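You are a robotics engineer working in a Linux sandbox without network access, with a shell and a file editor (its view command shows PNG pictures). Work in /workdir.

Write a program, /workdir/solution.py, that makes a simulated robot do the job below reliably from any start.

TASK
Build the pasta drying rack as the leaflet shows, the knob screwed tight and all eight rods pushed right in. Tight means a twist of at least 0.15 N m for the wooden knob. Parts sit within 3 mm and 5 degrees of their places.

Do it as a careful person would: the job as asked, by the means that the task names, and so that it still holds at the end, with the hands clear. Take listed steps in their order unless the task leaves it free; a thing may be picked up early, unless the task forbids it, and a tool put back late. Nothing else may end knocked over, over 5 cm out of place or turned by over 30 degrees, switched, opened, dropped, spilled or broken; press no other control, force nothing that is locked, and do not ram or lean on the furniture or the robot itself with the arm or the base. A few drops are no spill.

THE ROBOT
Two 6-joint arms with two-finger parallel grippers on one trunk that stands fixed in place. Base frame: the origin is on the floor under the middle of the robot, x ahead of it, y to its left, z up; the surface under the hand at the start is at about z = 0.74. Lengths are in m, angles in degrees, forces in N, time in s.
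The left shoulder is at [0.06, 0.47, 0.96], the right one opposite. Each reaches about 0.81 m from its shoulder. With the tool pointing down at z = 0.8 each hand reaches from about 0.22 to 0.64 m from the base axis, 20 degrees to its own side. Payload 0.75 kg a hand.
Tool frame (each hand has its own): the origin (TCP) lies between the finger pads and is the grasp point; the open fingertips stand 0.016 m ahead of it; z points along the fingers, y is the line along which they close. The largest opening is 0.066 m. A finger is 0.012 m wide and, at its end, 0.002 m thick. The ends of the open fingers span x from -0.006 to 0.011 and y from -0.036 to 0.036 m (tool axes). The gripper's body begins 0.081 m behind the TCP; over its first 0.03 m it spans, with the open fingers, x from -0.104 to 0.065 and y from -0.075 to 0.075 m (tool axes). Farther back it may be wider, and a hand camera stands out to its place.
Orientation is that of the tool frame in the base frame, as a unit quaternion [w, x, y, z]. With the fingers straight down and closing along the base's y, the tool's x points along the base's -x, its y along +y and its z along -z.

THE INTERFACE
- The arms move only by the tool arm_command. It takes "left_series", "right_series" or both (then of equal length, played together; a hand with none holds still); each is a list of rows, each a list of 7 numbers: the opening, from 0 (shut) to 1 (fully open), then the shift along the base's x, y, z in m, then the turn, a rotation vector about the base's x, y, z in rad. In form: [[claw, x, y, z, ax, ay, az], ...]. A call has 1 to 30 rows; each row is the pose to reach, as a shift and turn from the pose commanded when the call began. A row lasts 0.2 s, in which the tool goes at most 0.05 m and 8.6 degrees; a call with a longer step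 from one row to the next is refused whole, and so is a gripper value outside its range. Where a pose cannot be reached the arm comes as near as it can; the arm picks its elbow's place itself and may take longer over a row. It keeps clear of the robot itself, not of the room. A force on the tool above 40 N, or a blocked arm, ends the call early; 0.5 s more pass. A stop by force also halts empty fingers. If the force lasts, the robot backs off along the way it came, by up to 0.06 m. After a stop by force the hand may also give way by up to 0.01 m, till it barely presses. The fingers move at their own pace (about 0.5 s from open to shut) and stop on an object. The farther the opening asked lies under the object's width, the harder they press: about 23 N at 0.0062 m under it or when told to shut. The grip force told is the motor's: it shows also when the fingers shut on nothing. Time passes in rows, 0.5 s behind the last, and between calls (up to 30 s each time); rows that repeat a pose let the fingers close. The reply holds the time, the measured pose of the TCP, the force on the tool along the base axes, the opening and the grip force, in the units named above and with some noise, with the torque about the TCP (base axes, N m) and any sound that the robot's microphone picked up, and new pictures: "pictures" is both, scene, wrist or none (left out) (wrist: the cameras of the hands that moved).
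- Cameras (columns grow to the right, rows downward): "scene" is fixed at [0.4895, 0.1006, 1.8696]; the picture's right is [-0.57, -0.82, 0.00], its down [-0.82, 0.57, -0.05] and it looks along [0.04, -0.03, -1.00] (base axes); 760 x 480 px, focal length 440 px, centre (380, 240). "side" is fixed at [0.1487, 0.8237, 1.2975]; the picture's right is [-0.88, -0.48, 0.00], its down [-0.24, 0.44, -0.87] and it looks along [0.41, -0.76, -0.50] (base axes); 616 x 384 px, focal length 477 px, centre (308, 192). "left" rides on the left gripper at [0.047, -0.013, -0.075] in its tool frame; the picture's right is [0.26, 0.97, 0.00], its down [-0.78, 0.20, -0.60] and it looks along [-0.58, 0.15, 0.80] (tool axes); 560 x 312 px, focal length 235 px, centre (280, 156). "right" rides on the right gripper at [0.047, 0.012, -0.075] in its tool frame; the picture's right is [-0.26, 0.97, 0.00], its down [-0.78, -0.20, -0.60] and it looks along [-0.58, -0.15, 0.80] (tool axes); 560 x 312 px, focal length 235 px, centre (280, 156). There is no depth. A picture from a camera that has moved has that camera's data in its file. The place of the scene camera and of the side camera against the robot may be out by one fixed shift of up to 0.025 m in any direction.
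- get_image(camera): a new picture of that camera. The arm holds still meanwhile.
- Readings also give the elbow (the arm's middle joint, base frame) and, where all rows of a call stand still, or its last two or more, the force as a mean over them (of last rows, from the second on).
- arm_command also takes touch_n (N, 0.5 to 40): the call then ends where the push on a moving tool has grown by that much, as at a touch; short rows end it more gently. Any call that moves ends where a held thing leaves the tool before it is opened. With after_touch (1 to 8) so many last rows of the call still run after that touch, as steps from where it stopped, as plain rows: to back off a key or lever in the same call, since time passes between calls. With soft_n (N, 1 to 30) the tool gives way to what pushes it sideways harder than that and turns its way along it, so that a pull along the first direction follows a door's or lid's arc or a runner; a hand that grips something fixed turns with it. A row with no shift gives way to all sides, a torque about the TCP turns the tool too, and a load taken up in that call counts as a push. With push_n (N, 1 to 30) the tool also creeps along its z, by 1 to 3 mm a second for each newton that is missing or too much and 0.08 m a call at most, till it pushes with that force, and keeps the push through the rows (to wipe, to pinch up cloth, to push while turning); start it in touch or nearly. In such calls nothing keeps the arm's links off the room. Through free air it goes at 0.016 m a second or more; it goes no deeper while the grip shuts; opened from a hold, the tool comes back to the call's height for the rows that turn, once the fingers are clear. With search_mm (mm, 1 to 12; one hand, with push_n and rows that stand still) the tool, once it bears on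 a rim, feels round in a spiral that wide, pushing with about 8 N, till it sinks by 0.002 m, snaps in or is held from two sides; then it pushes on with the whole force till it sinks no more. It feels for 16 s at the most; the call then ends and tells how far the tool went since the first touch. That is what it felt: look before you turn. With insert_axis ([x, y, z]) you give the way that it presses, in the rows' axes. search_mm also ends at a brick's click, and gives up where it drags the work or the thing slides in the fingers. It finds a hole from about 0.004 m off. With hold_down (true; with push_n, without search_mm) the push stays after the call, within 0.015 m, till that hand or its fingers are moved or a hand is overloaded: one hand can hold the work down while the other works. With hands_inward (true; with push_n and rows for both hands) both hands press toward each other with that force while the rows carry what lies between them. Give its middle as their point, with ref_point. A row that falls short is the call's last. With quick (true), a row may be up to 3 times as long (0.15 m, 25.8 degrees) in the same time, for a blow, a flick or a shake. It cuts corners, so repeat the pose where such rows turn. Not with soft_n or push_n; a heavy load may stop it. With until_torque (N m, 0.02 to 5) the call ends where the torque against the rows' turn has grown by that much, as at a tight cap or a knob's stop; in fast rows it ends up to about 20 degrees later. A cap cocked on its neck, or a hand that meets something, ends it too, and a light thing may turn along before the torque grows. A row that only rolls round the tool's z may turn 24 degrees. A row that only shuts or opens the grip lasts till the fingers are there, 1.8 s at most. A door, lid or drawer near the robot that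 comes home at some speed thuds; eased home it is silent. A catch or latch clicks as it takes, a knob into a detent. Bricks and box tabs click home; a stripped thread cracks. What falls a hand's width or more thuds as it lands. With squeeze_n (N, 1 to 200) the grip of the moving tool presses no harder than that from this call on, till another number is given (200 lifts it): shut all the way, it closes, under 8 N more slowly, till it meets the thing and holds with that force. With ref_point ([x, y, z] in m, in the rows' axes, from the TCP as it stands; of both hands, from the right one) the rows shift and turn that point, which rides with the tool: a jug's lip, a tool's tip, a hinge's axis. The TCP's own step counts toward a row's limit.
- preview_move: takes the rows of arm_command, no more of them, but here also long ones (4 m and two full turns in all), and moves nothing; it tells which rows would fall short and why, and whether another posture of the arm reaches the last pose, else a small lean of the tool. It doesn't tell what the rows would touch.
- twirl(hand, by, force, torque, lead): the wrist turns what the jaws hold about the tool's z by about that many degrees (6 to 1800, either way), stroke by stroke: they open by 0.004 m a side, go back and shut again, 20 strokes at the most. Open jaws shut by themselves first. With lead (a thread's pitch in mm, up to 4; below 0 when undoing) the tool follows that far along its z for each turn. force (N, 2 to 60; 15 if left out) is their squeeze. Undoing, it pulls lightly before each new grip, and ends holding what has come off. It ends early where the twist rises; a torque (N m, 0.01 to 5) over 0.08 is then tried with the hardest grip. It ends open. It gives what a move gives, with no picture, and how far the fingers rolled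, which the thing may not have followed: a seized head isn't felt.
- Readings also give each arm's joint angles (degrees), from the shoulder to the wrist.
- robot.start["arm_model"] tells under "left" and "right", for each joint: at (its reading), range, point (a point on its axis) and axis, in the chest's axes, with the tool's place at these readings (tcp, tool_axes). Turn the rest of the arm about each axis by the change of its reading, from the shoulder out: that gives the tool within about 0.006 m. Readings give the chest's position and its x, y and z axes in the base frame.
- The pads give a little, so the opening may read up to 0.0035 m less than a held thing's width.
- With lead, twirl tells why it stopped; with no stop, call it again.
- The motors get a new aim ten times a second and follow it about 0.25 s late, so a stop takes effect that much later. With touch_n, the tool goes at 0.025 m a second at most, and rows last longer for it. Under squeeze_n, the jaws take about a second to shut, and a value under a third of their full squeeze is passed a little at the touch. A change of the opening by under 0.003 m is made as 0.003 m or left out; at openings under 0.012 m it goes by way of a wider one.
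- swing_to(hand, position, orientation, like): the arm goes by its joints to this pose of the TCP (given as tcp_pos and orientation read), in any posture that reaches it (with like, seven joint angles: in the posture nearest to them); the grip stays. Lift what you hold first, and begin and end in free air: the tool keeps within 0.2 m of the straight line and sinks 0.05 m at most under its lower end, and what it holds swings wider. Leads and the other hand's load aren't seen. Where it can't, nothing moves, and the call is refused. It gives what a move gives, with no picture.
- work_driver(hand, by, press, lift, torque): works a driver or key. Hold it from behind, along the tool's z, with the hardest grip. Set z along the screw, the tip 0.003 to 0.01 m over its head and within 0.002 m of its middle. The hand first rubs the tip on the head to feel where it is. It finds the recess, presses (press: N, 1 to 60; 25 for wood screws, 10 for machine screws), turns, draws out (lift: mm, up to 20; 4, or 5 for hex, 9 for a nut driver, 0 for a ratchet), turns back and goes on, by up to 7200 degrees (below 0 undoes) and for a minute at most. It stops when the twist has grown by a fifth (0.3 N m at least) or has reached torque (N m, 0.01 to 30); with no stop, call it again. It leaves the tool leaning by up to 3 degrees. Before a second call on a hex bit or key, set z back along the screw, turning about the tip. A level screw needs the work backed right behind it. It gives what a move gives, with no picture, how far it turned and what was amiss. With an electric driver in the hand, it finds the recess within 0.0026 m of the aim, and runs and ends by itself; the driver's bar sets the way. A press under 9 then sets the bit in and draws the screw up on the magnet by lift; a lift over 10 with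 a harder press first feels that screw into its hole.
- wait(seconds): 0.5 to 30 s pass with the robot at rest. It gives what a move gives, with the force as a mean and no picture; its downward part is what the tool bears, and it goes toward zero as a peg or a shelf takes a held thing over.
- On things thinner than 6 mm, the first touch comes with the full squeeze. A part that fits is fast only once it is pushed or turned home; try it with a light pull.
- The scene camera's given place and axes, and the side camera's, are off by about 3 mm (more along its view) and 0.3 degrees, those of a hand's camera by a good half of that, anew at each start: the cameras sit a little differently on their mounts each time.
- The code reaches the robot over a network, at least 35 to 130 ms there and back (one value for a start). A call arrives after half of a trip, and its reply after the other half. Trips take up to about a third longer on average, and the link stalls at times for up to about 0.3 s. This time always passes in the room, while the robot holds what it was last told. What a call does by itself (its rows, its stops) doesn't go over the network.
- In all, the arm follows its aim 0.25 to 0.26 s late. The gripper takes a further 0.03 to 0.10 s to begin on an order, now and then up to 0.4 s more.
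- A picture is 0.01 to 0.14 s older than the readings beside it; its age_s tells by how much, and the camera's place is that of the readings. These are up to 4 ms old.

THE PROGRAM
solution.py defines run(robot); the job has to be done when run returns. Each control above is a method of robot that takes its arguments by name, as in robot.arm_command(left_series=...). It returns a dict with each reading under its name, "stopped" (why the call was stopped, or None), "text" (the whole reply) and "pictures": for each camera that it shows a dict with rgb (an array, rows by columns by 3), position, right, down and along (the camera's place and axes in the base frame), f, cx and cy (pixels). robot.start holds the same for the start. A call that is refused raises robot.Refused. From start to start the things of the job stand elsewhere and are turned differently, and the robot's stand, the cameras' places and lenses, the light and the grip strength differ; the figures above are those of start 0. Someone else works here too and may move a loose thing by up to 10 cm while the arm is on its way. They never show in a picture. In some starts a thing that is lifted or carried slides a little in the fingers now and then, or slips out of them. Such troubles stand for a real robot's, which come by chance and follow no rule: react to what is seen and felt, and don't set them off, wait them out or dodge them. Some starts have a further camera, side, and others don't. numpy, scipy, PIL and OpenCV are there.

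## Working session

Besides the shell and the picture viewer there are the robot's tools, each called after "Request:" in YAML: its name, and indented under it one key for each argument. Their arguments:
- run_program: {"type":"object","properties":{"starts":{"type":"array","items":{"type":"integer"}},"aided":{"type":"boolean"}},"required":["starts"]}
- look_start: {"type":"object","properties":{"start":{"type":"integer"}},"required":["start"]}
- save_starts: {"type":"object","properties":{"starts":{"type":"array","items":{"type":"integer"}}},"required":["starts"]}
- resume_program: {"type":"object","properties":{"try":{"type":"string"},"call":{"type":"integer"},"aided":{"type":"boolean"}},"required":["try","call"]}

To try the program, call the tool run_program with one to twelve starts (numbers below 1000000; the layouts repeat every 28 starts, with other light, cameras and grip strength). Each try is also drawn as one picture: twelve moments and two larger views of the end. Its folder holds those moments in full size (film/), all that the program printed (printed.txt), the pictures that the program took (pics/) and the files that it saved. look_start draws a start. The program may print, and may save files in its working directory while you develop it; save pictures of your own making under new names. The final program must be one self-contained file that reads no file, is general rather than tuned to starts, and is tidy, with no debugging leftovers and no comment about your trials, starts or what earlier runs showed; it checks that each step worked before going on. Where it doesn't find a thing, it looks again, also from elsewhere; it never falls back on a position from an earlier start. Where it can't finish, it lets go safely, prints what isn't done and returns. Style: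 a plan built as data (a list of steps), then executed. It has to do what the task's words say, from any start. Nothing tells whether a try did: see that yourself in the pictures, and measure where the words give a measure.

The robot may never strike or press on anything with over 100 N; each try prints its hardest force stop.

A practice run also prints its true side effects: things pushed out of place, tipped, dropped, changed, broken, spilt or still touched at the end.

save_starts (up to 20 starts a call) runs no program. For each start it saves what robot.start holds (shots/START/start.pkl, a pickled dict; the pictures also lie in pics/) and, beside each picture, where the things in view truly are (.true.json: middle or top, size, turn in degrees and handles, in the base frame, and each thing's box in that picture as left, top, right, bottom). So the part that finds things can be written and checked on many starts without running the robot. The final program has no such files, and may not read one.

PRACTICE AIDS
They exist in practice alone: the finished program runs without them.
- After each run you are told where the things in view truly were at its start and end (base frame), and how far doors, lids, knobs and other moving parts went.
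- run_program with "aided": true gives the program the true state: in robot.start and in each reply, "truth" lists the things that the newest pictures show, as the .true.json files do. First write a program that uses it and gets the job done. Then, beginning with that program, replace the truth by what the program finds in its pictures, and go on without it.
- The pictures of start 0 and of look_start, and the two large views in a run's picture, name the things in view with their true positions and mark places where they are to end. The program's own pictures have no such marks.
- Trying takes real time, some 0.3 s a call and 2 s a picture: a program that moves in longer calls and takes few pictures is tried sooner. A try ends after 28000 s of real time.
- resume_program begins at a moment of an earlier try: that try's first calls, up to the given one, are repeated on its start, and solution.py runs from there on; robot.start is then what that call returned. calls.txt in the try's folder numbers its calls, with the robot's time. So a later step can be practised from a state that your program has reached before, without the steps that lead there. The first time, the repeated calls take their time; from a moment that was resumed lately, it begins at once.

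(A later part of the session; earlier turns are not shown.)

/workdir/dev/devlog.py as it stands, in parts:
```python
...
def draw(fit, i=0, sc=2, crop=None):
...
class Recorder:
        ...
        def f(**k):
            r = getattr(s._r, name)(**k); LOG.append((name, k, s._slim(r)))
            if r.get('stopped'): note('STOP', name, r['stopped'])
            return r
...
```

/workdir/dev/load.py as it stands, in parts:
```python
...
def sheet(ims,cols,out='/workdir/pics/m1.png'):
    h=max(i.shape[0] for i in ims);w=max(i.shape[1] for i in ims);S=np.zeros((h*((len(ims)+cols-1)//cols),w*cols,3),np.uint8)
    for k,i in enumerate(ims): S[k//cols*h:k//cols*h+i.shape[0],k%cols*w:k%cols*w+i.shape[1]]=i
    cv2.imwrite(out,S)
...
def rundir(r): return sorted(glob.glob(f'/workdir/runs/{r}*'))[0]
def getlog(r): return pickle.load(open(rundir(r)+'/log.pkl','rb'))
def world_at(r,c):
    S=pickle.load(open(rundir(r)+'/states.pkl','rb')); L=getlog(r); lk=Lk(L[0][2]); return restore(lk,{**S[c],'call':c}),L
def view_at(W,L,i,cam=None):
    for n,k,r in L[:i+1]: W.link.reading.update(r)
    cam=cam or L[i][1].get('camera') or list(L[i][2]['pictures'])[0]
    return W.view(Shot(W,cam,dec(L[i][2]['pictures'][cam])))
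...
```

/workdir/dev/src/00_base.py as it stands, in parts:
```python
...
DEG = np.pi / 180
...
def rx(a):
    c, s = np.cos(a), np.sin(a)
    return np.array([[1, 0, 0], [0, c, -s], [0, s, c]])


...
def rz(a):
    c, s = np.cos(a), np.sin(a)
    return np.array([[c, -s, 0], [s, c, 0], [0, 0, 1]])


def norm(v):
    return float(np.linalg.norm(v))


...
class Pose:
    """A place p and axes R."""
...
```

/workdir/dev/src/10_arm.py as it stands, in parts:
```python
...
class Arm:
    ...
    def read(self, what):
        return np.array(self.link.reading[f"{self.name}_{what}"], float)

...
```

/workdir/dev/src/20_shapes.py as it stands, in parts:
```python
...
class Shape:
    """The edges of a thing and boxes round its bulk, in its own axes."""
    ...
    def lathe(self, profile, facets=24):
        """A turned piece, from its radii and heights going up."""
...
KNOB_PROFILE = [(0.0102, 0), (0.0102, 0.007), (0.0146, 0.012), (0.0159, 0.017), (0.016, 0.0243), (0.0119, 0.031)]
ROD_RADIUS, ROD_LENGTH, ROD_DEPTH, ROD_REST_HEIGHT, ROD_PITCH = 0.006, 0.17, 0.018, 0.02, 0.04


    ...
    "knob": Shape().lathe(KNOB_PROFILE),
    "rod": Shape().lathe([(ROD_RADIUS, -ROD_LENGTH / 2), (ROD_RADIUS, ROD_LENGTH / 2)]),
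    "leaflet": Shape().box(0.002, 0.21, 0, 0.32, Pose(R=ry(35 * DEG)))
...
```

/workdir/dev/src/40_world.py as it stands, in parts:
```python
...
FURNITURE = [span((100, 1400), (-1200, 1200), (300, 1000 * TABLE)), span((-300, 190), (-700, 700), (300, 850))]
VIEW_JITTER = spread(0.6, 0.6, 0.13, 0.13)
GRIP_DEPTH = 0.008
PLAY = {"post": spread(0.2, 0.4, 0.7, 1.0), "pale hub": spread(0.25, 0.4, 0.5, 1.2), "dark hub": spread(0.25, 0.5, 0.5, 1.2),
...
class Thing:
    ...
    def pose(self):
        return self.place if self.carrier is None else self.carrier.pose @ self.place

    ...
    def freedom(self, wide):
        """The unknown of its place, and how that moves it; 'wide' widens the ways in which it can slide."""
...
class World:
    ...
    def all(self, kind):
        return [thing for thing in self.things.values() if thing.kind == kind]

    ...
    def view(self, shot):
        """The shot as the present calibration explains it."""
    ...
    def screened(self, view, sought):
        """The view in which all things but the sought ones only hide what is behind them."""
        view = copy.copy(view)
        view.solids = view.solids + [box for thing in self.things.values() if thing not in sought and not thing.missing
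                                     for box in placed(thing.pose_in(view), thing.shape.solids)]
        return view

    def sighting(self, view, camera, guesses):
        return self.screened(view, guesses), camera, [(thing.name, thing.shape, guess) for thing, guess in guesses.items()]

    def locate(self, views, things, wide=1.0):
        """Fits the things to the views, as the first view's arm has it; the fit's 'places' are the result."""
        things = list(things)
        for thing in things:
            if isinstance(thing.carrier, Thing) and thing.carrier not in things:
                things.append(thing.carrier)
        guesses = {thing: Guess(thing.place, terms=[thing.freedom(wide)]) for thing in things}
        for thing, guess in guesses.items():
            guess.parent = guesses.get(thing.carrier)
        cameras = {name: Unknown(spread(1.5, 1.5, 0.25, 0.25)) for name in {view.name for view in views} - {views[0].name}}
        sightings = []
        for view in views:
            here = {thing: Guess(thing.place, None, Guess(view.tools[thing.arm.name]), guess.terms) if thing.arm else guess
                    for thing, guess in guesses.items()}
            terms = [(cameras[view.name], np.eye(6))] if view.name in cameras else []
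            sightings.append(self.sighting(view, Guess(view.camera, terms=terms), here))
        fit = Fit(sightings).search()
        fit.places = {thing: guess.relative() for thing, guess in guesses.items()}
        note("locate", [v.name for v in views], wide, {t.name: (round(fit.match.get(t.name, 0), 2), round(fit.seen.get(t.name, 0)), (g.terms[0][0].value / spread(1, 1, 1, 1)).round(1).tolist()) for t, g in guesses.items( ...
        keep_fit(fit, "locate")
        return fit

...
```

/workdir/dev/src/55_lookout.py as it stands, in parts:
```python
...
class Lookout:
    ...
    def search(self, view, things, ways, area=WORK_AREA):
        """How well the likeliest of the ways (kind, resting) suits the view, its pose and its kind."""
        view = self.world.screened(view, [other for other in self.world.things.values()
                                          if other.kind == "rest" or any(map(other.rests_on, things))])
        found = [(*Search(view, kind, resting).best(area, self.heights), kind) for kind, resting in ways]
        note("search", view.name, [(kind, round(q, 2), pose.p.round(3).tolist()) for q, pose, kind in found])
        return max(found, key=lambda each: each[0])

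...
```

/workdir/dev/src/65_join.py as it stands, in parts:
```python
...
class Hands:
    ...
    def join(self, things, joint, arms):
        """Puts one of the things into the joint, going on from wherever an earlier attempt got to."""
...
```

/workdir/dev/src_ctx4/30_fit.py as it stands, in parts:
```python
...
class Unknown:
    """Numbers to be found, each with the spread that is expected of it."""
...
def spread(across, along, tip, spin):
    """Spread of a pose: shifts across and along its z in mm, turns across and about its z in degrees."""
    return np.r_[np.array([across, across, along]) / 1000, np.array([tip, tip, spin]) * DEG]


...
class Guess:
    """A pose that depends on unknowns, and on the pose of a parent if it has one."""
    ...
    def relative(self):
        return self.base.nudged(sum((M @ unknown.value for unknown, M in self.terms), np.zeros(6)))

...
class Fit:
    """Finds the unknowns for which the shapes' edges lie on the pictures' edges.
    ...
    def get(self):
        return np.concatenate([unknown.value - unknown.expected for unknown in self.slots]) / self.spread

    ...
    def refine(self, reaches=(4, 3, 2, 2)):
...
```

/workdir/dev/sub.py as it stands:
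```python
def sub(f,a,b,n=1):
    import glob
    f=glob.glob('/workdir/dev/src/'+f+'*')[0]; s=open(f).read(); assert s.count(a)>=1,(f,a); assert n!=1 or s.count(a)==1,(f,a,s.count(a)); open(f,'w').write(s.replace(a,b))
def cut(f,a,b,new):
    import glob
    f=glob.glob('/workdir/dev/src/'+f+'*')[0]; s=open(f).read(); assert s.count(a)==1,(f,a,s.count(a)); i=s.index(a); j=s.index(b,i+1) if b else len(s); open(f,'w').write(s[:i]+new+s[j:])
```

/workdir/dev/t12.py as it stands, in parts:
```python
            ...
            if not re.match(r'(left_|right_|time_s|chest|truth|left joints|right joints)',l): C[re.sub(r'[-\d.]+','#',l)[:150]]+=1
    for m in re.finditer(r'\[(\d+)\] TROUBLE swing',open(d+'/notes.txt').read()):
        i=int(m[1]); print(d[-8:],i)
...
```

View /workdir/pics/m1.png

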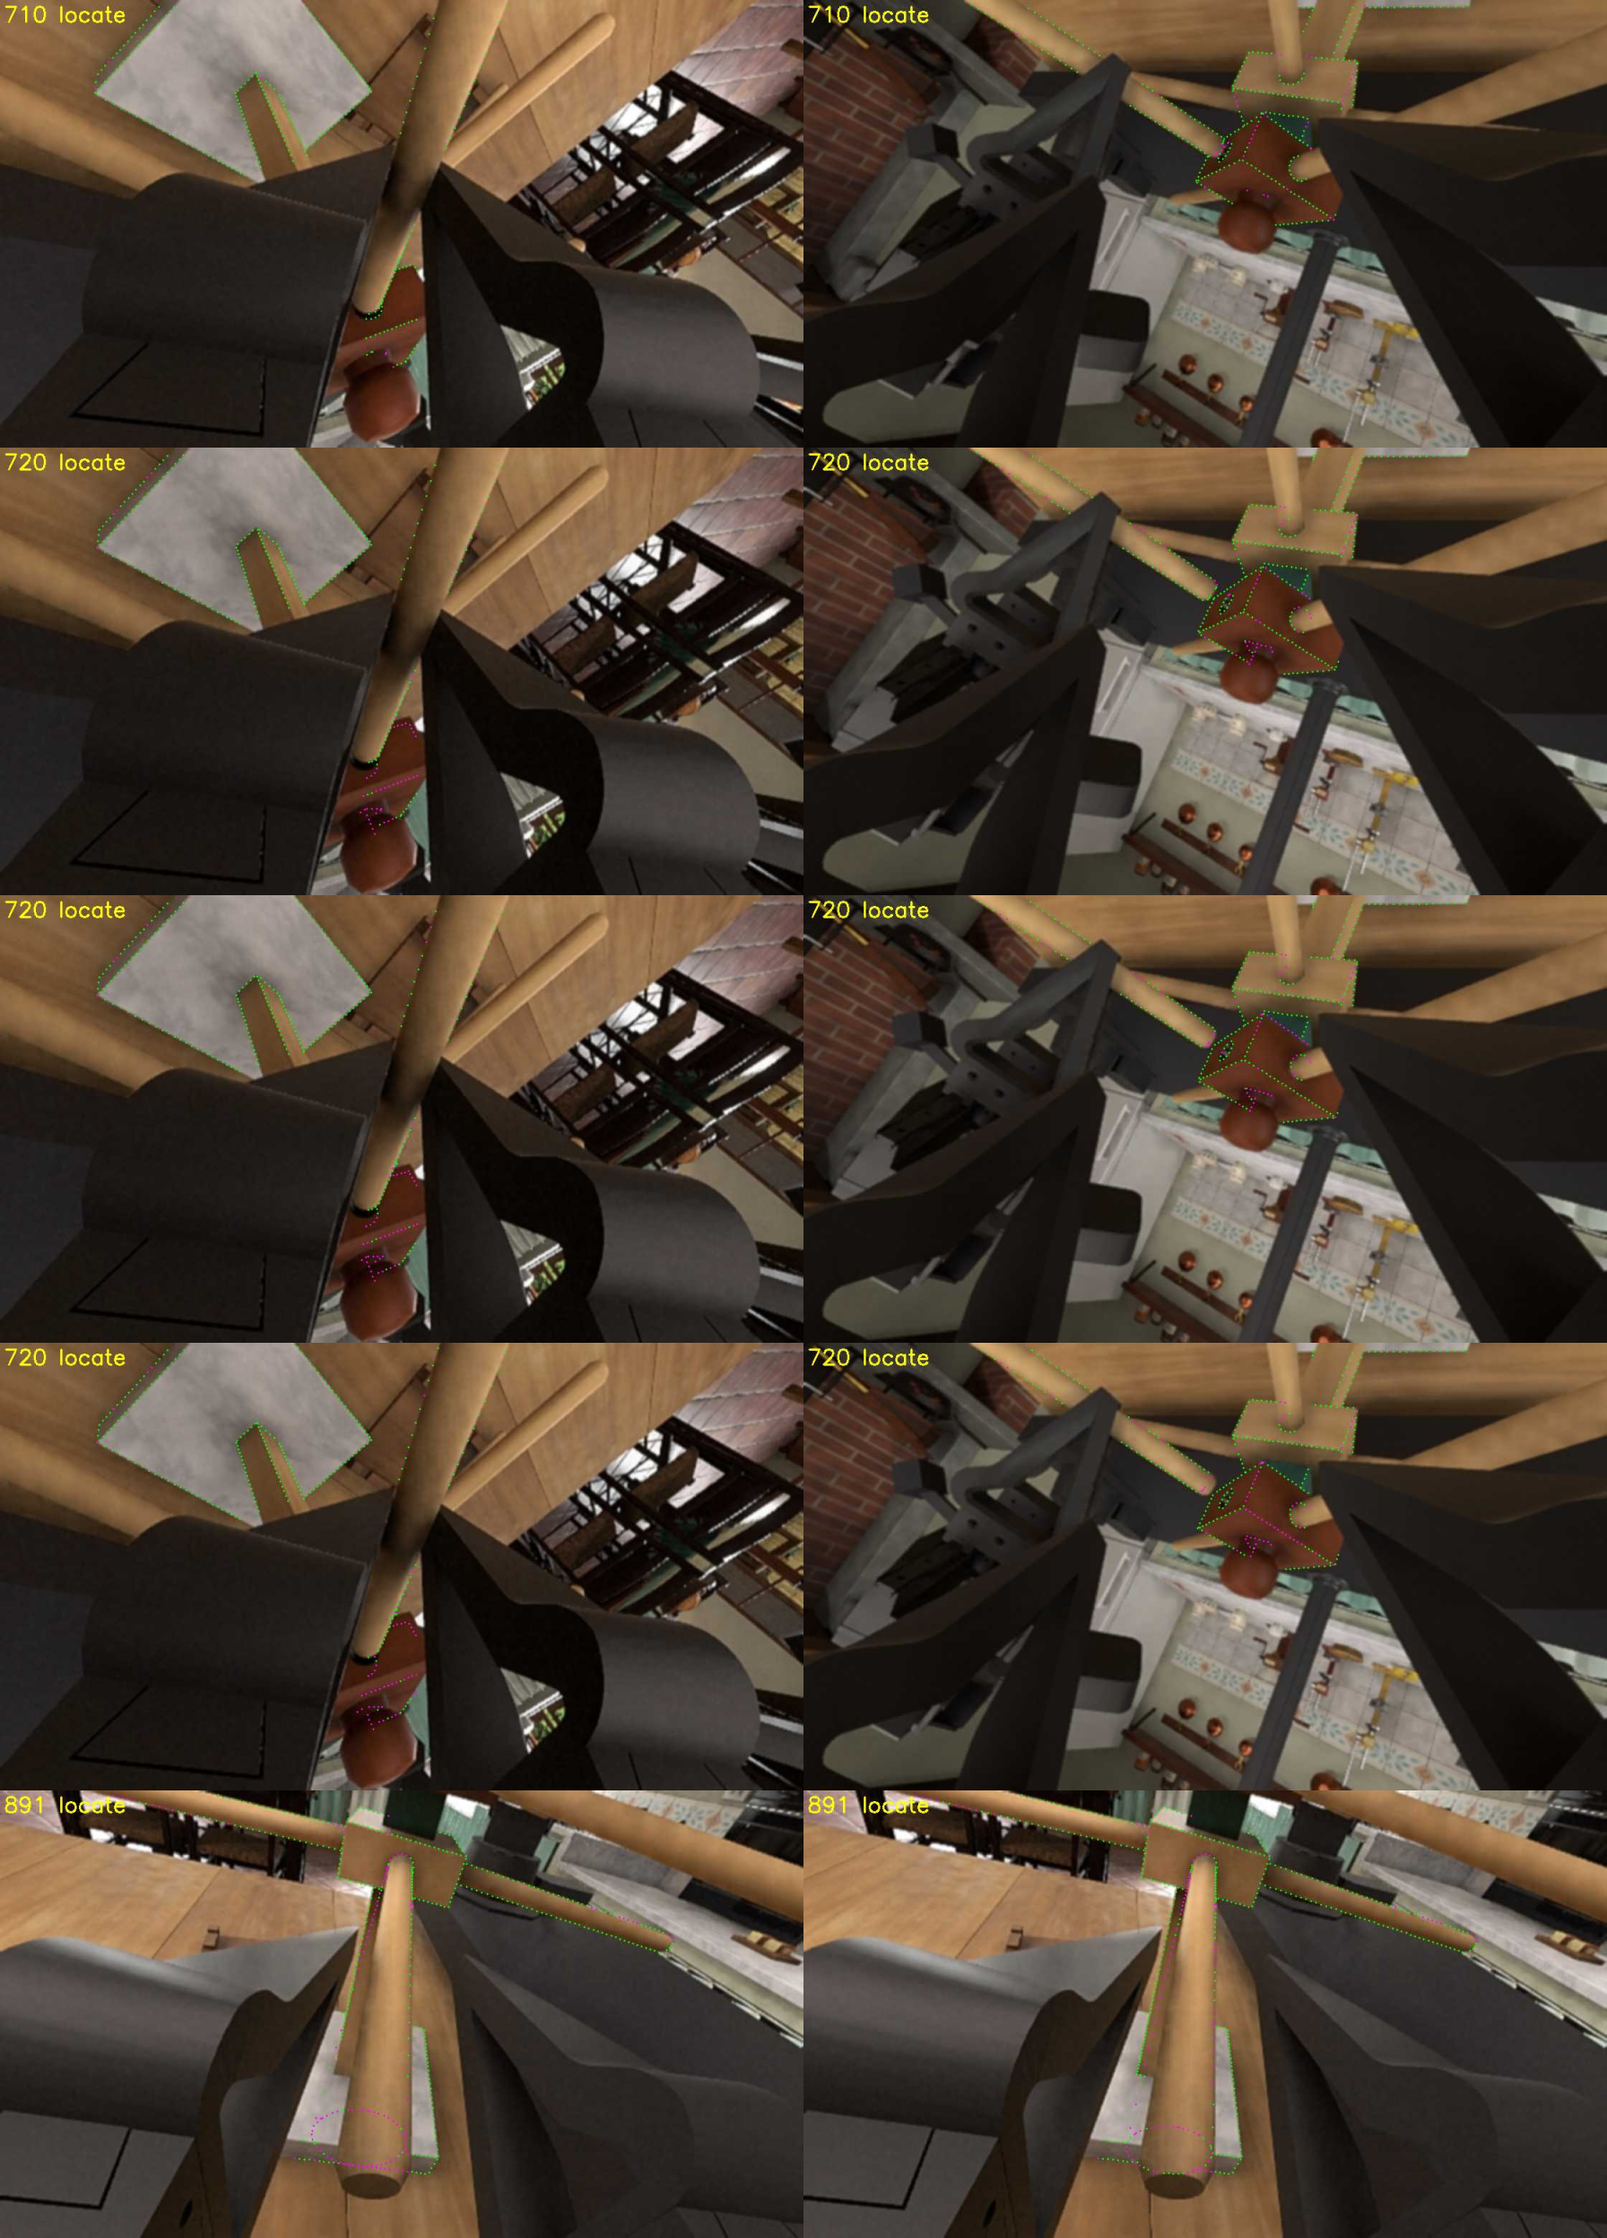

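```bash
cd /workdir/dev; cat > t14.py <<'E'
exec(open('/workdir/dev/load.py').read())
S=pickle.load(open(rundir('028_start4')+'/states.pkl','rb')); print([(c,s['tag']) for c,s in S.items()])
W,L=world_at('028_start4',866)
v=view_at(W,L,891); rod=W.things['rod 4']
ims=[]
for dr,dl in [(0.001,0.001),(0.0015,0.0015),(0.0015,0.003),(0.002,0.002),(0.002,0.003),(0.002,0.004),(0.0015,0.004),(0.0018,0.005),(0.0012,0.003)]:
    h=ROD_LENGTH/2; sh=Shape().lathe([(ROD_RADIUS-dr,-h),(ROD_RADIUS,-h+dl),(ROD_RADIUS,h-dl),(ROD_RADIUS-dr,h)])
    g=Guess(rod.pose,spread(3,4,1.5,0)); f=Fit([(v,Guess(v.camera),[('rod',sh,g)])]).search(8)
    print(dr,dl,round(f.score,1),f.match,g.own.value*1e3)
    im=draw(f,0,8); ims.append(im[235*8:300*8,215*8:290*8])
sheet(ims,3)
E
python3 t14.py
```

```text
[(42, 'find the parts'), (62, 'bring the foot within reach'), (74, 'post picked'), (92, 'stand the post in the foot'), (103, 'pale hub picked'), (136, 'slide the pale hub onto the post'), (148, 'spacer picked'), (165, 'slide the spacer onto the post'), (176, 'dark hub picked'), (195, 'slide the dark hub onto the post'), (210, 'knob picked'), (230, 'set the knob on the post'), (345, 'screw the knob tight'), (356, 'rod 4 picked'), (383, 'push rod 1 into the pale hub'), (397, 'rod 8 picked'), (431, 'push rod 2 into the pale hub'), (441, 'rod 3 picked'), (474, 'push rod 3 into the pale hub'), (485, 'rod 7 picked'), (498, 'rod 7 picked'), (565, 'push rod 4 into the pale hub'), (575, 'rod 2 picked'), (631, 'push rod 1 into the dark hub'), (645, 'rod 6 picked'), (680, 'push rod 2 into the dark hub'), (690, 'rod 1 picked'), (728, 'rod 1 picked'), (768, 'push rod 3 into the dark hub'), (781, 'rod 5 picked'), (823, 'push rod 4 into the dark hub'), (980, 'check the rods')]Traceback (most recent call last):
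  File "/workdir/dev/t14.py", line 3, in <module>
    W,L=world_at('028_start4',866)
        ~~~~~~~~^^^^^^^^^^^^^^^^^^
  File "<string>", line 17, in world_at
KeyError: 866
```

View /workdir/pics/m1.png

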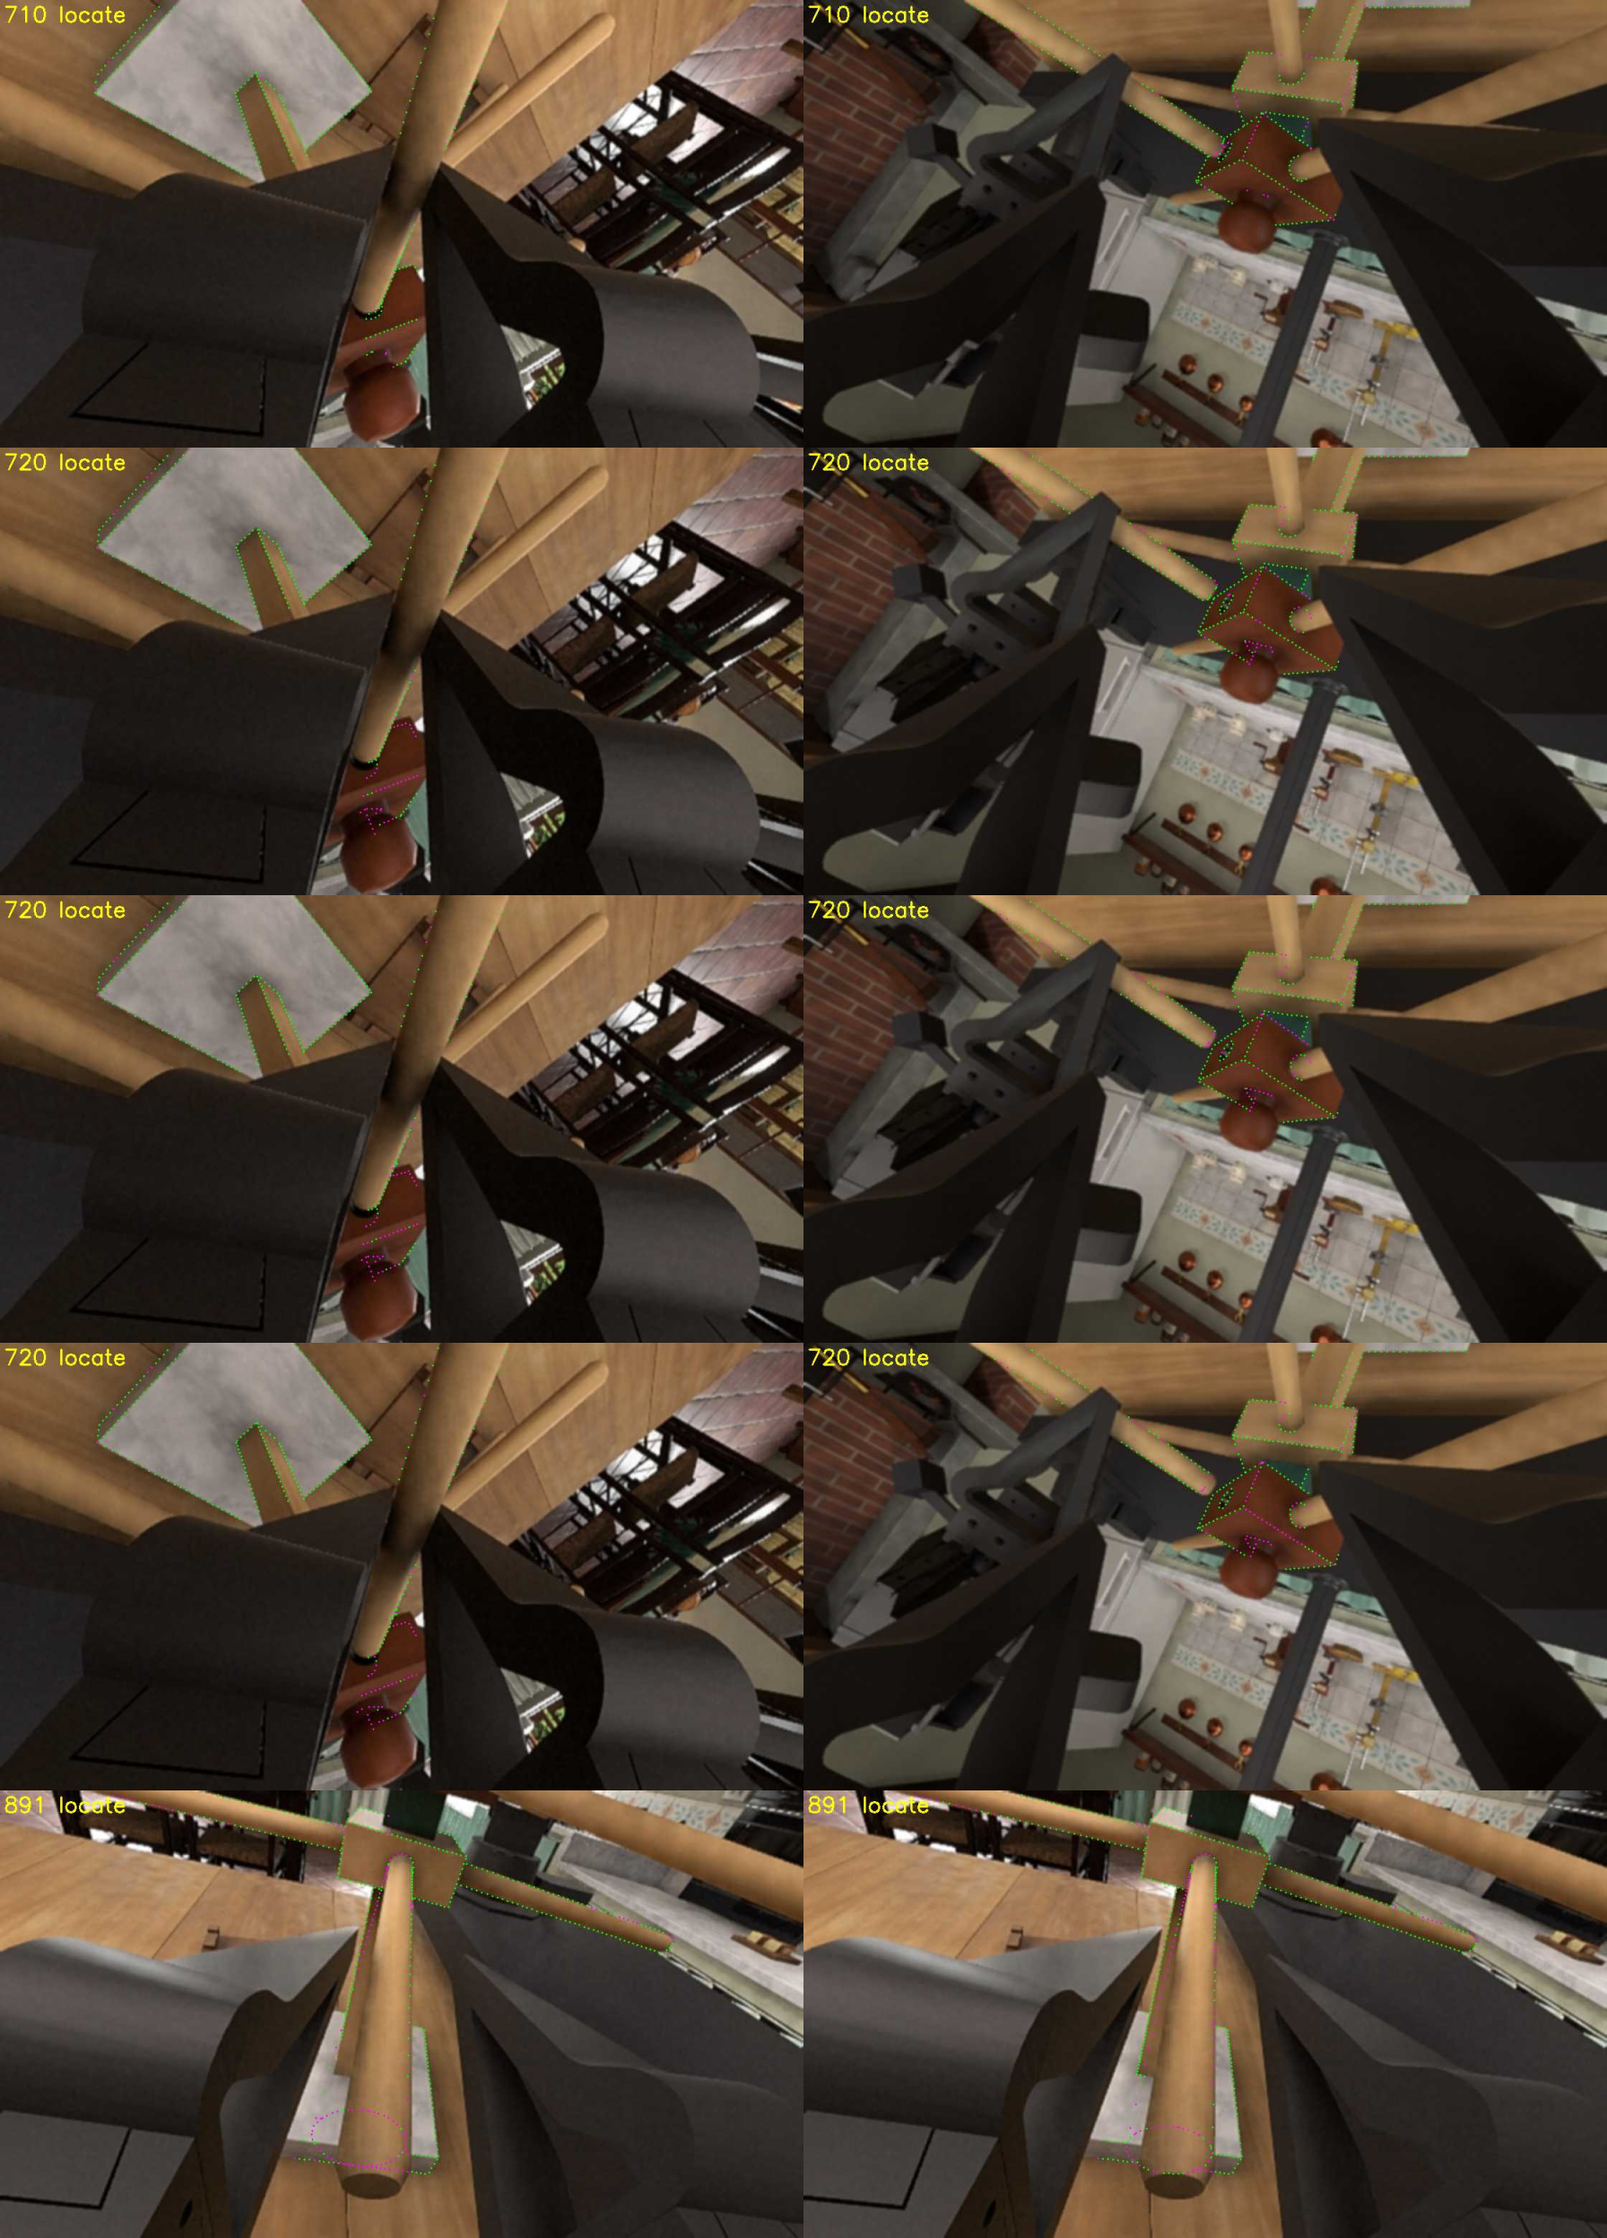

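```bash
cd /workdir/dev; sed -i "s/world_at('028_start4',866)/world_at('028_start4',980)/; /^S=pickle/d" t14.py; python3 t14.py && python3 -c "
import cv2;im=cv2.imread('/workdir/pics/m1.png');cv2.imwrite('/workdir/pics/m1.png',cv2.resize(im,None,fx=.6,fy=.6,interpolation=cv2.INTER_AREA))"
```

```text
0.001 0.001 59.7 {np.str_('rod'): 0.7665972179079088} [ 4.36 -0.01  6.27 -2.75  3.31  0.  ]
0.0015 0.0015 61.2 {np.str_('rod'): 0.779404630631862} [ 4.25 -0.02  6.53 -2.4   4.23 -0.  ]
0.0015 0.003 77.3 {np.str_('rod'): 0.8233294460324122} [ 3.85 -0.07  6.15 -5.12 23.37  0.  ]
0.002 0.002 62.3 {np.str_('rod'): 0.78435228141456} [ 4.07 -0.04  6.85 -2.41  4.54 -0.  ]
0.002 0.003 64.7 {np.str_('rod'): 0.7466804591881473} [ 2.96 -0.17  7.61  0.04 -4.27  0.  ]
0.002 0.004 63.7 {np.str_('rod'): 0.7350782269089171} [ 2.97 -0.27  7.53  1.01 -1.59  0.  ]
0.0015 0.004 72.6 {np.str_('rod'): 0.7856103985274012} [ 3.65 -0.1   6.25 -5.08 22.96  0.  ]
0.0018 0.005 70.6 {np.str_('rod'): 0.7776821809550857} [ 3.6  -0.06  6.86 -2.89  7.13  0.  ]
0.0012 0.003 66.4 {np.str_('rod'): 0.7445535220417899} [ 5.22  0.06  5.07 -8.03 35.71  0.  ]
```

View /workdir/pics/m1.png

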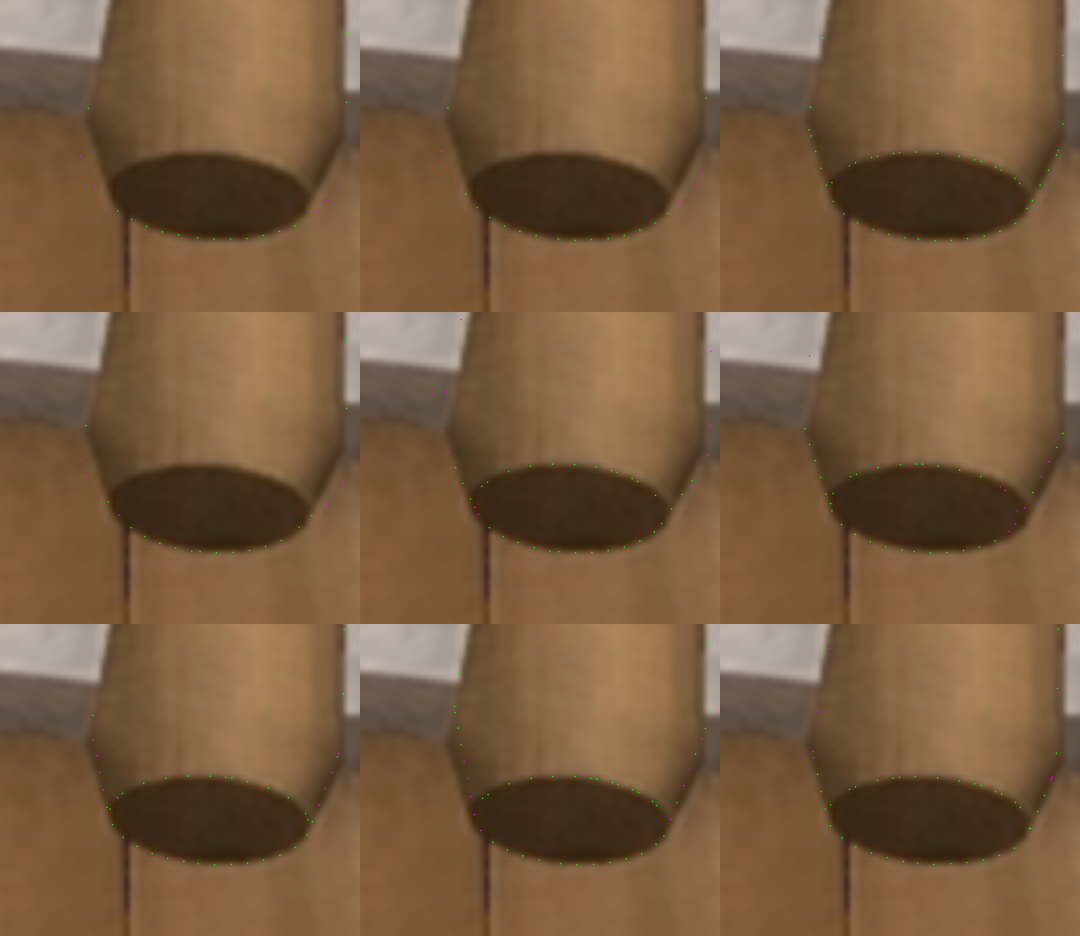

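```bash
cd /workdir/dev; cat > t15.py <<'E'
exec(open('/workdir/dev/load.py').read())
for r in ('028_start0','028_start4','028_start17','028_start20'):
    L=getlog(r); S=pickle.load(open(rundir(r)+'/states.pkl','rb')); c0=[c for c,s in S.items() if s['tag']=='screw the knob tight'][0]
    out=[]
    for i,(n,k,rep) in enumerate(L):
        T={t['name']:t for t in rep.get('truth',[])}
        if i>c0 and n=='get_image' and all(x in T for x in ('marble foot','dark hub')):
            f,h=T['marble foot'],T['dark hub']; d=(np.array(h['centre'])-f['centre']); d=rz(-f['yaw']*DEG)@d*1e3
            if norm(d[:2])>3.5:
                s=f"{i}:({abs(d[0]):.0f},{abs(d[1]):.0f}|{f['centre'][2]*1e3-752:.0f},{f['tilt']})"
                if not out or out[-1].split(':')[1]!=s.split(':')[1]: out.append(s)
    print(r,' '.join(out))
E
python3 t15.py
```

```text
028_start0 437:(7,3|0,0) 440:(8,2|0,0) 458:(4,0|0,0) 462:(7,0|0,0) 498:(5,0|0,0) 509:(8,1|0,0) 512:(14,1|2,1) 515:(22,1|4,3) 518:(30,2|7,5) 551:(1,7|0,0) 554:(2,9|0,0) 589:(2,8|0,0) 592:(2,13|0,0) 595:(4,18|0,0) 623:(8,7|0,0) 626:(9,8|0,0) 647:(4,4|0,0) 650:(4,0|0,0) 653:(8,7|0,0) 656:(12,15|0,0) 659:(16,23|0,0) 750:(3,3|0,0) 760:(6,8|0,0) 770:(10,7|0,0) 780:(18,17|0,0) 783:(19,19|0,0) 787:(13,12|0,0) 797:(13,13|0,0) 807:(2,5|0,0) 824:(10,5|0,0) 827:(20,11|0,0) 830:(31,17|1,1) 872:(5,6|0,0) 908:(5,7|0,0) 911:(1,5|0,0) 914:(9,8|0,0) 917:(14,12|0,0)
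028_start4 369:(0,6|0,0) 375:(2,8|0,0) 378:(5,17|3,2) 420:(1,7|0,0) 423:(0,7|0,0) 426:(3,11|1,1) 469:(4,0|0,0) 516:(8,0|0,0) 519:(8,1|0,0) 530:(7,2|0,0) 533:(8,1|0,0) 536:(9,0|0,0) 592:(6,7|0,0) 598:(6,5|0,0) 601:(7,9|0,0) 604:(9,14|2,2) 623:(8,8|0,0) 626:(8,9|0,0) 712:(7,7|0,0) 719:(3,3|0,0) 757:(5,5|0,0) 760:(7,7|0,0) 809:(5,7|0,0) 812:(3,5|0,0) 815:(6,8|0,0) 818:(8,8|0,0) 855:(4,15|0,0) 861:(10,24|0,0) 935:(3,2|0,0)
028_start17 635:(1,13|2,1) 638:(2,12|2,1) 677:(1,11|1,1) 680:(2,9|0,0) 701:(1,9|1,0) 704:(3,8|0,0) 736:(0,4|0,0) 779:(5,0|0,0) 782:(8,2|0,0) 785:(10,3|1,1) 826:(3,1|0,0) 879:(7,3|0,0) 885:(7,4|0,0) 922:(8,8|0,0) 930:(3,3|0,0) 942:(7,7|0,0) 974:(6,7|0,0) 977:(5,8|0,0) 978:(2,6|0,0) 980:(6,6|0,0) 983:(8,8|0,0) 1015:(6,6|0,0) 1021:(4,5|0,0) 1024:(7,7|0,0) 1027:(7,12|1,1) 1135:(4,2|0,0) 1138:(6,7|0,0) 1141:(8,10|1,0)
028_start20 494:(7,0|0,0) 497:(10,1|1,0) 500:(16,1|3,2) 544:(4,0|0,0) 550:(5,0|0,0) 553:(6,3|0,0) 556:(7,7|0,0) 559:(11,7|1,1) 612:(1,4|0,0) 641:(0,6|0,0) 644:(5,14|2,2) 647:(8,20|4,3) 675:(7,5|0,0) 681:(4,3|0,0) 684:(8,6|0,0) 714:(7,7|0,0) 762:(6,7|0,0) 765:(7,7|0,0) 896:(6,8|0,0) 902:(4,6|0,0) 905:(7,7|0,0) 908:(7,11|1,1) 941:(4,4|0,0) 944:(8,8|0,0) 995:(4,2|0,0) 998:(4,7|0,0) 1001:(6,7|0,0)
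```

```bash
cd /workdir/dev; cat > e_1.py <<'E'
from sub import *
sub('20_','''    "rod": Shape().lathe([(ROD_RADIUS, -ROD_LENGTH / 2), (ROD_RADIUS, ROD_LENGTH / 2)]),''','''    "rod": Shape().lathe([(r, -z) for r, z in ROD_END[::-1]] + ROD_END),''')
sub('20_','''ROD_RADIUS, ROD_LENGTH, ROD_DEPTH, ROD_REST_HEIGHT, ROD_PITCH = 0.006, 0.17, 0.018, 0.02, 0.04
''','''ROD_RADIUS, ROD_LENGTH, ROD_DEPTH, ROD_REST_HEIGHT, ROD_PITCH = 0.006, 0.17, 0.017, 0.02, 0.04
ROD_END = [(ROD_RADIUS, ROD_LENGTH / 2 - 0.003), (ROD_RADIUS - 0.0015, ROD_LENGTH / 2)]
''')
sub('40_','''        cameras = {name: Unknown(spread(1.5, 1.5, 0.25, 0.25)) for name in {view.name for view in views} - {views[0].name}}
''','')
sub('40_','''            terms = [(cameras[view.name], np.eye(6))] if view.name in cameras else []
            sightings.append(self.sighting(view, Guess(view.camera, terms=terms), here))''','''            sightings.append(self.sighting(view, Guess(view.camera, None if view is views[0] else VIEW_ERROR), here))''')
sub('40_','''VIEW_JITTER = spread(0.6, 0.6, 0.13, 0.13)
''','''VIEW_JITTER, VIEW_ERROR = spread(0.6, 0.6, 0.13, 0.13), spread(1.5, 1.5, 0.25, 0.25)
''')
E
python3 e_1.py; cat > t16.py <<'E'
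exec(open('/workdir/dev/load.py').read())
note=lambda *a:None; keep_fit=lambda *a:None
END=Shape().lathe([(ROD_RADIUS,ROD_LENGTH/2-0.012)]+ROD_END)
def gauge(W,views,rod):
    term=rod.freedom(3); g=Guess(rod.place,None,Guess(rod.carrier.pose),[term])
    f=Fit([(W.screened(v,[rod]),Guess(v.camera),[('rod',rod.shape,g)]) for v in views]).search()
    P=g.relative(); out=Pose(R=rx(np.pi*(P.p@P.R[:,2]<0)))
    e=Fit([(W.screened(v,[rod]),Guess(v.camera),[('end',END,Guess(g.pose()@out,spread(.01,.01,.001,.001)))]) for v in views]).refine((2,))
    return norm(P.p[:2])*1e3, np.sqrt(term[0].doubt[2,2])*1e3, f.match.get('rod',0), e.match.get('end',0), e.seen.get('end',0), np.arcsin((g.pose()@out).R[2,2])/DEG
for r in sys.argv[1:]:
    S=pickle.load(open(rundir(r)+'/states.pkl','rb')); c=[c for c,s in S.items() if s['tag']=='push rod 4 into the dark hub'][0]
    N=open(rundir(r)+'/notes.txt').read().split('\n'); calls=sorted({int(l[1:l.index(']')]) for l in N if '] inspect' in l})
    for end in calls:
        W,L=world_at(r,c); idx=[i for i in range(c,end+1) if L[i][0]=='get_image'][-4:]
        sc=[i for i in range(c,end+1) if L[i][0]=='get_image' and L[i][1]['camera']=='scene'][-1:]
        views=[view_at(W,L,i) for i in idx+sc]; parts=[t for t in W.things.values() if t.seat is not None]
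        t0=time.time(); fit=W.locate(views,parts,2.0)
        for t,p in fit.places.items(): t.place=p
        for v,(_,cam,_) in zip(views,fit.sightings): v.camera=cam.pose()
        TT={}
        for i in idx:
            for t in L[i][2].get('truth',[]): TT[t['name'],tuple(t['centre'])]=t
        print(r,end,[v.name for v in views],round(time.time()-t0,1))
        for rod in W.all('rod'):
            if rod.seat is None: continue
            t=min((t for t in TT.values() if t['name']=='rod'),key=lambda t:norm(t['centre']-rod.pose.p)); h=[t for t in TT.values() if t['name']==rod.carrier.name][-1]
            print('  ',rod.name,'true %.1f'%(norm((np.array(t['centre'])-h['centre'])[:2])*1e3),'joint %.1f'%(norm(rod.place.p[:2])*1e3),np.array(gauge(W,views[:4],rod)).round(2),np.array(gauge(W,views[4:],rod)).round(2) if sc else '')
E
OMP_NUM_THREADS=1 python3 t16.py 028_start4 028_start17 028_start20 028_start0
```

```text
028_start4 834 ['left', 'left', 'right', 'right'] 6.6
   rod 1 true 99.2 joint 98.3 [98.62  0.35  0.86  0.6  33.07 -2.63] 
   rod 2 true 99.0 joint 98.8 [98.71  0.5   0.9   0.55 16.05 -2.7 ] 
   rod 3 true 98.0 joint 96.9 [96.86  6.    0.72  0.    0.   -1.77] 
   rod 4 true 98.9 joint 97.0 [96.92  6.    0.85  0.    0.   -2.06] 
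   rod 5 true 98.2 joint 98.0 [98.08  0.46  0.84  0.48 13.97 -1.96] 
   rod 6 true 98.1 joint 98.1 [98.11  0.28  0.77  0.6  34.24 -2.47] 
   rod 7 true 98.6 joint 98.5 [98.75  2.47  0.72  0.37  1.87 -2.47] 
   rod 8 true 98.9 joint 97.0 [96.96  6.    0.81  0.    0.   -1.95] 
028_start4 878 ['left', 'left', 'right', 'right'] 6.8
   rod 1 true 99.3 joint 100.6 [98.43  0.36  0.84  0.61 33.6  -2.73] 
   rod 2 true 98.2 joint 95.6 [97.3   0.71  0.81  0.33  3.92 -0.7 ] 
   rod 3 true 98.7 joint 96.9 [96.89  6.    0.68  0.    0.   -1.7 ] 
   rod 4 true 98.7 joint 98.1 [95.79  1.88  0.83  0.45  5.42 -2.14] 
   rod 5 true 98.4 joint 97.8 [97.9   0.47  0.84  0.58 17.25 -2.04] 
   rod 6 true 98.8 joint 98.7 [98.72  0.35  0.76  0.57 30.03 -2.55] 
   rod 7 true 98.3 joint 97.2 [97.84  2.58  0.66  0.35  2.08 -2.65] 
   rod 8 true 98.7 joint 97.0 [96.91  6.    0.76  0.    0.   -1.81] 
028_start4 911 ['left', 'left', 'right', 'right', 'scene'] 8.5
   rod 1 true 99.3 joint 97.1 [98.45  0.34  0.86  0.58 32.59 -2.71] [97.89  0.7   0.88  0.48  5.72  0.28]
   rod 2 true 98.2 joint 98.8 [99.    0.65  0.86  0.74  9.6  -2.36] [98.9   0.44  0.75  0.44  5.29 -0.17]
   rod 3 true 98.7 joint 98.2 [96.87  6.    0.73  0.    0.   -1.78] [97.03  1.25  0.89  0.57  6.82 -0.02]
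   rod 4 true 98.7 joint 97.6 [96.55  2.01  0.88  0.47  5.66 -2.53] [99.38  0.7   0.9   0.6   5.39 -0.03]
   rod 5 true 98.4 joint 98.2 [98.03  0.41  0.85  0.49 14.11 -2.11] [96.36  1.83  0.85  0.6   7.18  0.37]
   rod 6 true 98.8 joint 98.7 [98.61  0.28  0.77  0.6  31.13 -2.5 ] [94.86  1.85  0.93  0.5   6.02 -0.27]
   rod 7 true 98.3 joint 98.5 [96.88  6.    0.71  0.5   0.5  -2.61] [97.16  1.49  0.68  0.37  4.08 -0.66]
   rod 8 true 98.7 joint 96.5 [96.9   6.    0.81  0.    0.   -2.03] [95.31  1.7   0.91  0.44  4.81  0.03]
028_start4 957 ['left', 'left', 'right', 'right', 'scene'] 8.3
   rod 1 true 98.7 joint 93.6 [98.19  0.34  0.85  0.63 34.6  -2.68] [97.9   0.7   0.88  0.47  5.68  0.33]
   rod 2 true 98.5 joint 98.9 [99.07  0.62  0.87  0.63  8.76 -2.42] [99.03  0.44  0.75  0.46  5.55 -0.18]
   rod 3 true 97.9 joint 98.1 [96.91  6.    0.67  0.    0.   -1.71] [97.07  1.27  0.89  0.56  6.75 -0.28]
   rod 4 true 97.9 joint 99.3 [96.09  1.6   0.83  0.32  5.49 -1.97] [99.46  0.7   0.9   0.49  4.37 -0.03]
   rod 5 true 97.8 joint 98.5 [98.36  0.39  0.86  0.42 12.09 -2.17] [96.44  1.19  0.83  0.6   7.17  0.3 ]
   rod 6 true 99.0 joint 98.9 [98.93  0.33  0.78  0.52 28.01 -2.62] [94.86  1.86  0.93  0.5   6.04 -0.24]
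   rod 7 true 98.3 joint 97.3 [98.39  1.45  0.69  0.6   4.78 -2.52] [96.95  1.48  0.68  0.37  4.09 -0.41]
   rod 8 true 98.8 joint 96.2 [98.3   3.75  0.68  0.99  0.99 -1.21] [95.22  1.7   0.91  0.42  4.66  0.02]
028_start4 973 ['left', 'left', 'right', 'right', 'scene'] 7.4
   rod 1 true 98.7 joint 104.7 [97.74  0.34  0.84  0.57 31.29 -2.58] [98.2   0.66  0.87  0.47  5.59  0.2 ]
   rod 2 true 98.5 joint 99.1 [99.35  0.57  0.87  0.5   5.47 -2.46] [99.32  0.42  0.75  0.45  5.41 -0.04]
   rod 3 true 97.9 joint 98.2 [96.9   6.    0.69  0.    0.   -1.9 ] [97.97  0.67  0.88  0.53  6.33 -0.21]
   rod 4 true 97.9 joint 99.8 [94.23  2.24  0.85  0.37  4.86 -1.79] [99.64  0.65  0.89  0.49  4.39 -0.04]
   rod 5 true 97.8 joint 98.1 [98.47  0.46  0.84  0.56 16.14 -2.23] [96.45  1.09  0.84  0.61  7.27  0.44]
   rod 6 true 99.0 joint 99.0 [98.83  0.39  0.75  0.52 26.65 -2.51] [95.39  1.84  0.93  0.49  5.9  -0.33]
   rod 7 true 98.3 joint 97.0 [96.95  6.    0.68  0.16  0.32 -2.65] [97.45  1.49  0.68  0.37  4.11 -0.47]
   rod 8 true 98.8 joint 95.7 [96.99  6.    0.7   0.    0.   -1.65] [95.36  1.7   0.9   0.43  4.74  0.06]
028_start17 1158 ['left', 'left', 'right', 'right'] 9.8
   rod 1 true 98.5 joint 96.9 [96.89  6.    0.7   0.    0.   -2.12] 
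   rod 2 true 98.2 joint 98.3 [99.26  0.14  0.82  0.58 15.06 -1.92] 
   rod 3 true 98.2 joint 98.0 [98.58  0.45  0.64  0.47 19.47 -1.8 ] 
   rod 4 true 99.4 joint 96.5 [99.9   0.7   0.77  0.63 15.85 -2.36] 
   rod 5 true 98.5 joint 96.9 [96.88  6.    0.75  0.    0.   -1.78] 
   rod 6 true 98.9 joint 100.2 [100.17   0.1    0.82   0.59  13.54  -2.37] 
   rod 7 true 100.1 joint 99.5 [99.43  0.73  0.76  0.55 14.36 -2.71] 
   rod 8 true 99.0 joint 96.7 [100.13   0.43   0.8    0.46  19.    -2.46] 
028_start17 1180 ['left', 'left', 'right', 'right'] 7.1
   rod 1 true 98.5 joint 96.9 [96.88  6.    0.67  0.    0.   -2.06] 
   rod 2 true 98.2 joint 98.9 [98.86  0.11  0.82  0.57 16.63 -2.08] 
   rod 3 true 98.2 joint 98.2 [98.25  0.41  0.65  0.51 20.43 -2.1 ] 
   rod 4 true 99.4 joint 96.0 [100.15   0.74   0.76   0.64  16.51  -2.39] 
   rod 5 true 98.5 joint 96.9 [96.91  6.    0.75  0.    0.   -1.64] 
   rod 6 true 98.9 joint 99.7 [100.12   0.1    0.82   0.54   9.22  -2.13] 
   rod 7 true 100.1 joint 98.8 [98.89  0.7   0.76  0.66 17.03 -2.52] 
   rod 8 true 99.0 joint 99.8 [99.78  0.53  0.8   0.46 18.29 -2.36] 
028_start17 1204 ['left', 'left', 'right', 'right'] 6.7
   rod 1 true 98.5 joint 96.9 [96.89  6.    0.68  0.    0.   -2.06] 
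   rod 2 true 98.2 joint 95.3 [99.44  0.1   0.81  0.54 16.83 -1.91] 
   rod 3 true 98.2 joint 98.2 [98.23  0.53  0.63  0.44 18.06 -1.89] 
   rod 4 true 99.4 joint 96.6 [99.57  0.67  0.76  0.6  15.12 -2.23] 
   rod 5 true 98.5 joint 96.9 [96.86  6.    0.69  0.    0.   -1.99] 
   rod 6 true 98.9 joint 99.4 [100.3    0.1    0.82   0.63  13.86  -2.4 ] 
   rod 7 true 100.1 joint 99.9 [100.04   0.66   0.74   0.59  14.25  -2.78] 
   rod 8 true 99.0 joint 100.1 [100.15   0.42   0.81   0.49  19.4   -2.55] 
028_start20 1020 ['left', 'left', 'right', 'right'] 6.5
   rod 1 true 99.5 joint 97.9 [98.76  0.34  0.75  0.49  8.8  -2.86] 
   rod 2 true 98.5 joint 98.7 [98.68  0.24  0.79  0.58 21.89 -2.36] 
   rod 3 true 98.5 joint 95.9 [98.16  0.68  0.71  0.4  12.08 -2.34] 
   rod 4 true 99.3 joint 98.5 [98.6   1.39  0.74  0.5   9.03 -2.5 ] 
   rod 5 true 97.9 joint 98.0 [97.98  0.87  0.76  0.53 16.36 -1.65] 
   rod 6 true 98.8 joint 96.9 [96.87  6.    0.86  0.    0.   -1.79] 
   rod 7 true 99.0 joint 96.8 [96.83  6.    0.82  0.    0.   -2.28] 
   rod 8 true 101.0 joint 100.4 [100.4    0.26   0.74   0.52  22.73  -2.74] 
028_start0 934 ['left', 'left', 'right', 'right'] 6.3
   rod 1 true 97.5 joint 96.9 [96.89  6.    0.7   0.    0.   -1.81] 
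   rod 2 true 103.0 joint 97.0 [96.97  6.    0.46  0.04  0.08 -2.94] 
   rod 3 true 97.5 joint 97.7 [97.69  0.56  0.7   0.65 18.14 -2.06] 
   rod 4 true 102.8 joint 98.4 [98.39  0.44  0.16  0.19  8.25  0.76] 
   rod 5 true 102.0 joint 96.9 [96.81  6.    0.67  0.    0.   -2.54] 
   rod 6 true 98.2 joint 98.3 [98.32  0.08  0.75  0.58 24.31 -2.22] 
   rod 7 true 99.6 joint 98.4 [98.36  0.38  0.69  0.53 22.13 -2.53] 
   rod 8 true 97.8 joint 92.2 [96.17  0.82  0.79  0.52 11.89 -1.46] 
```

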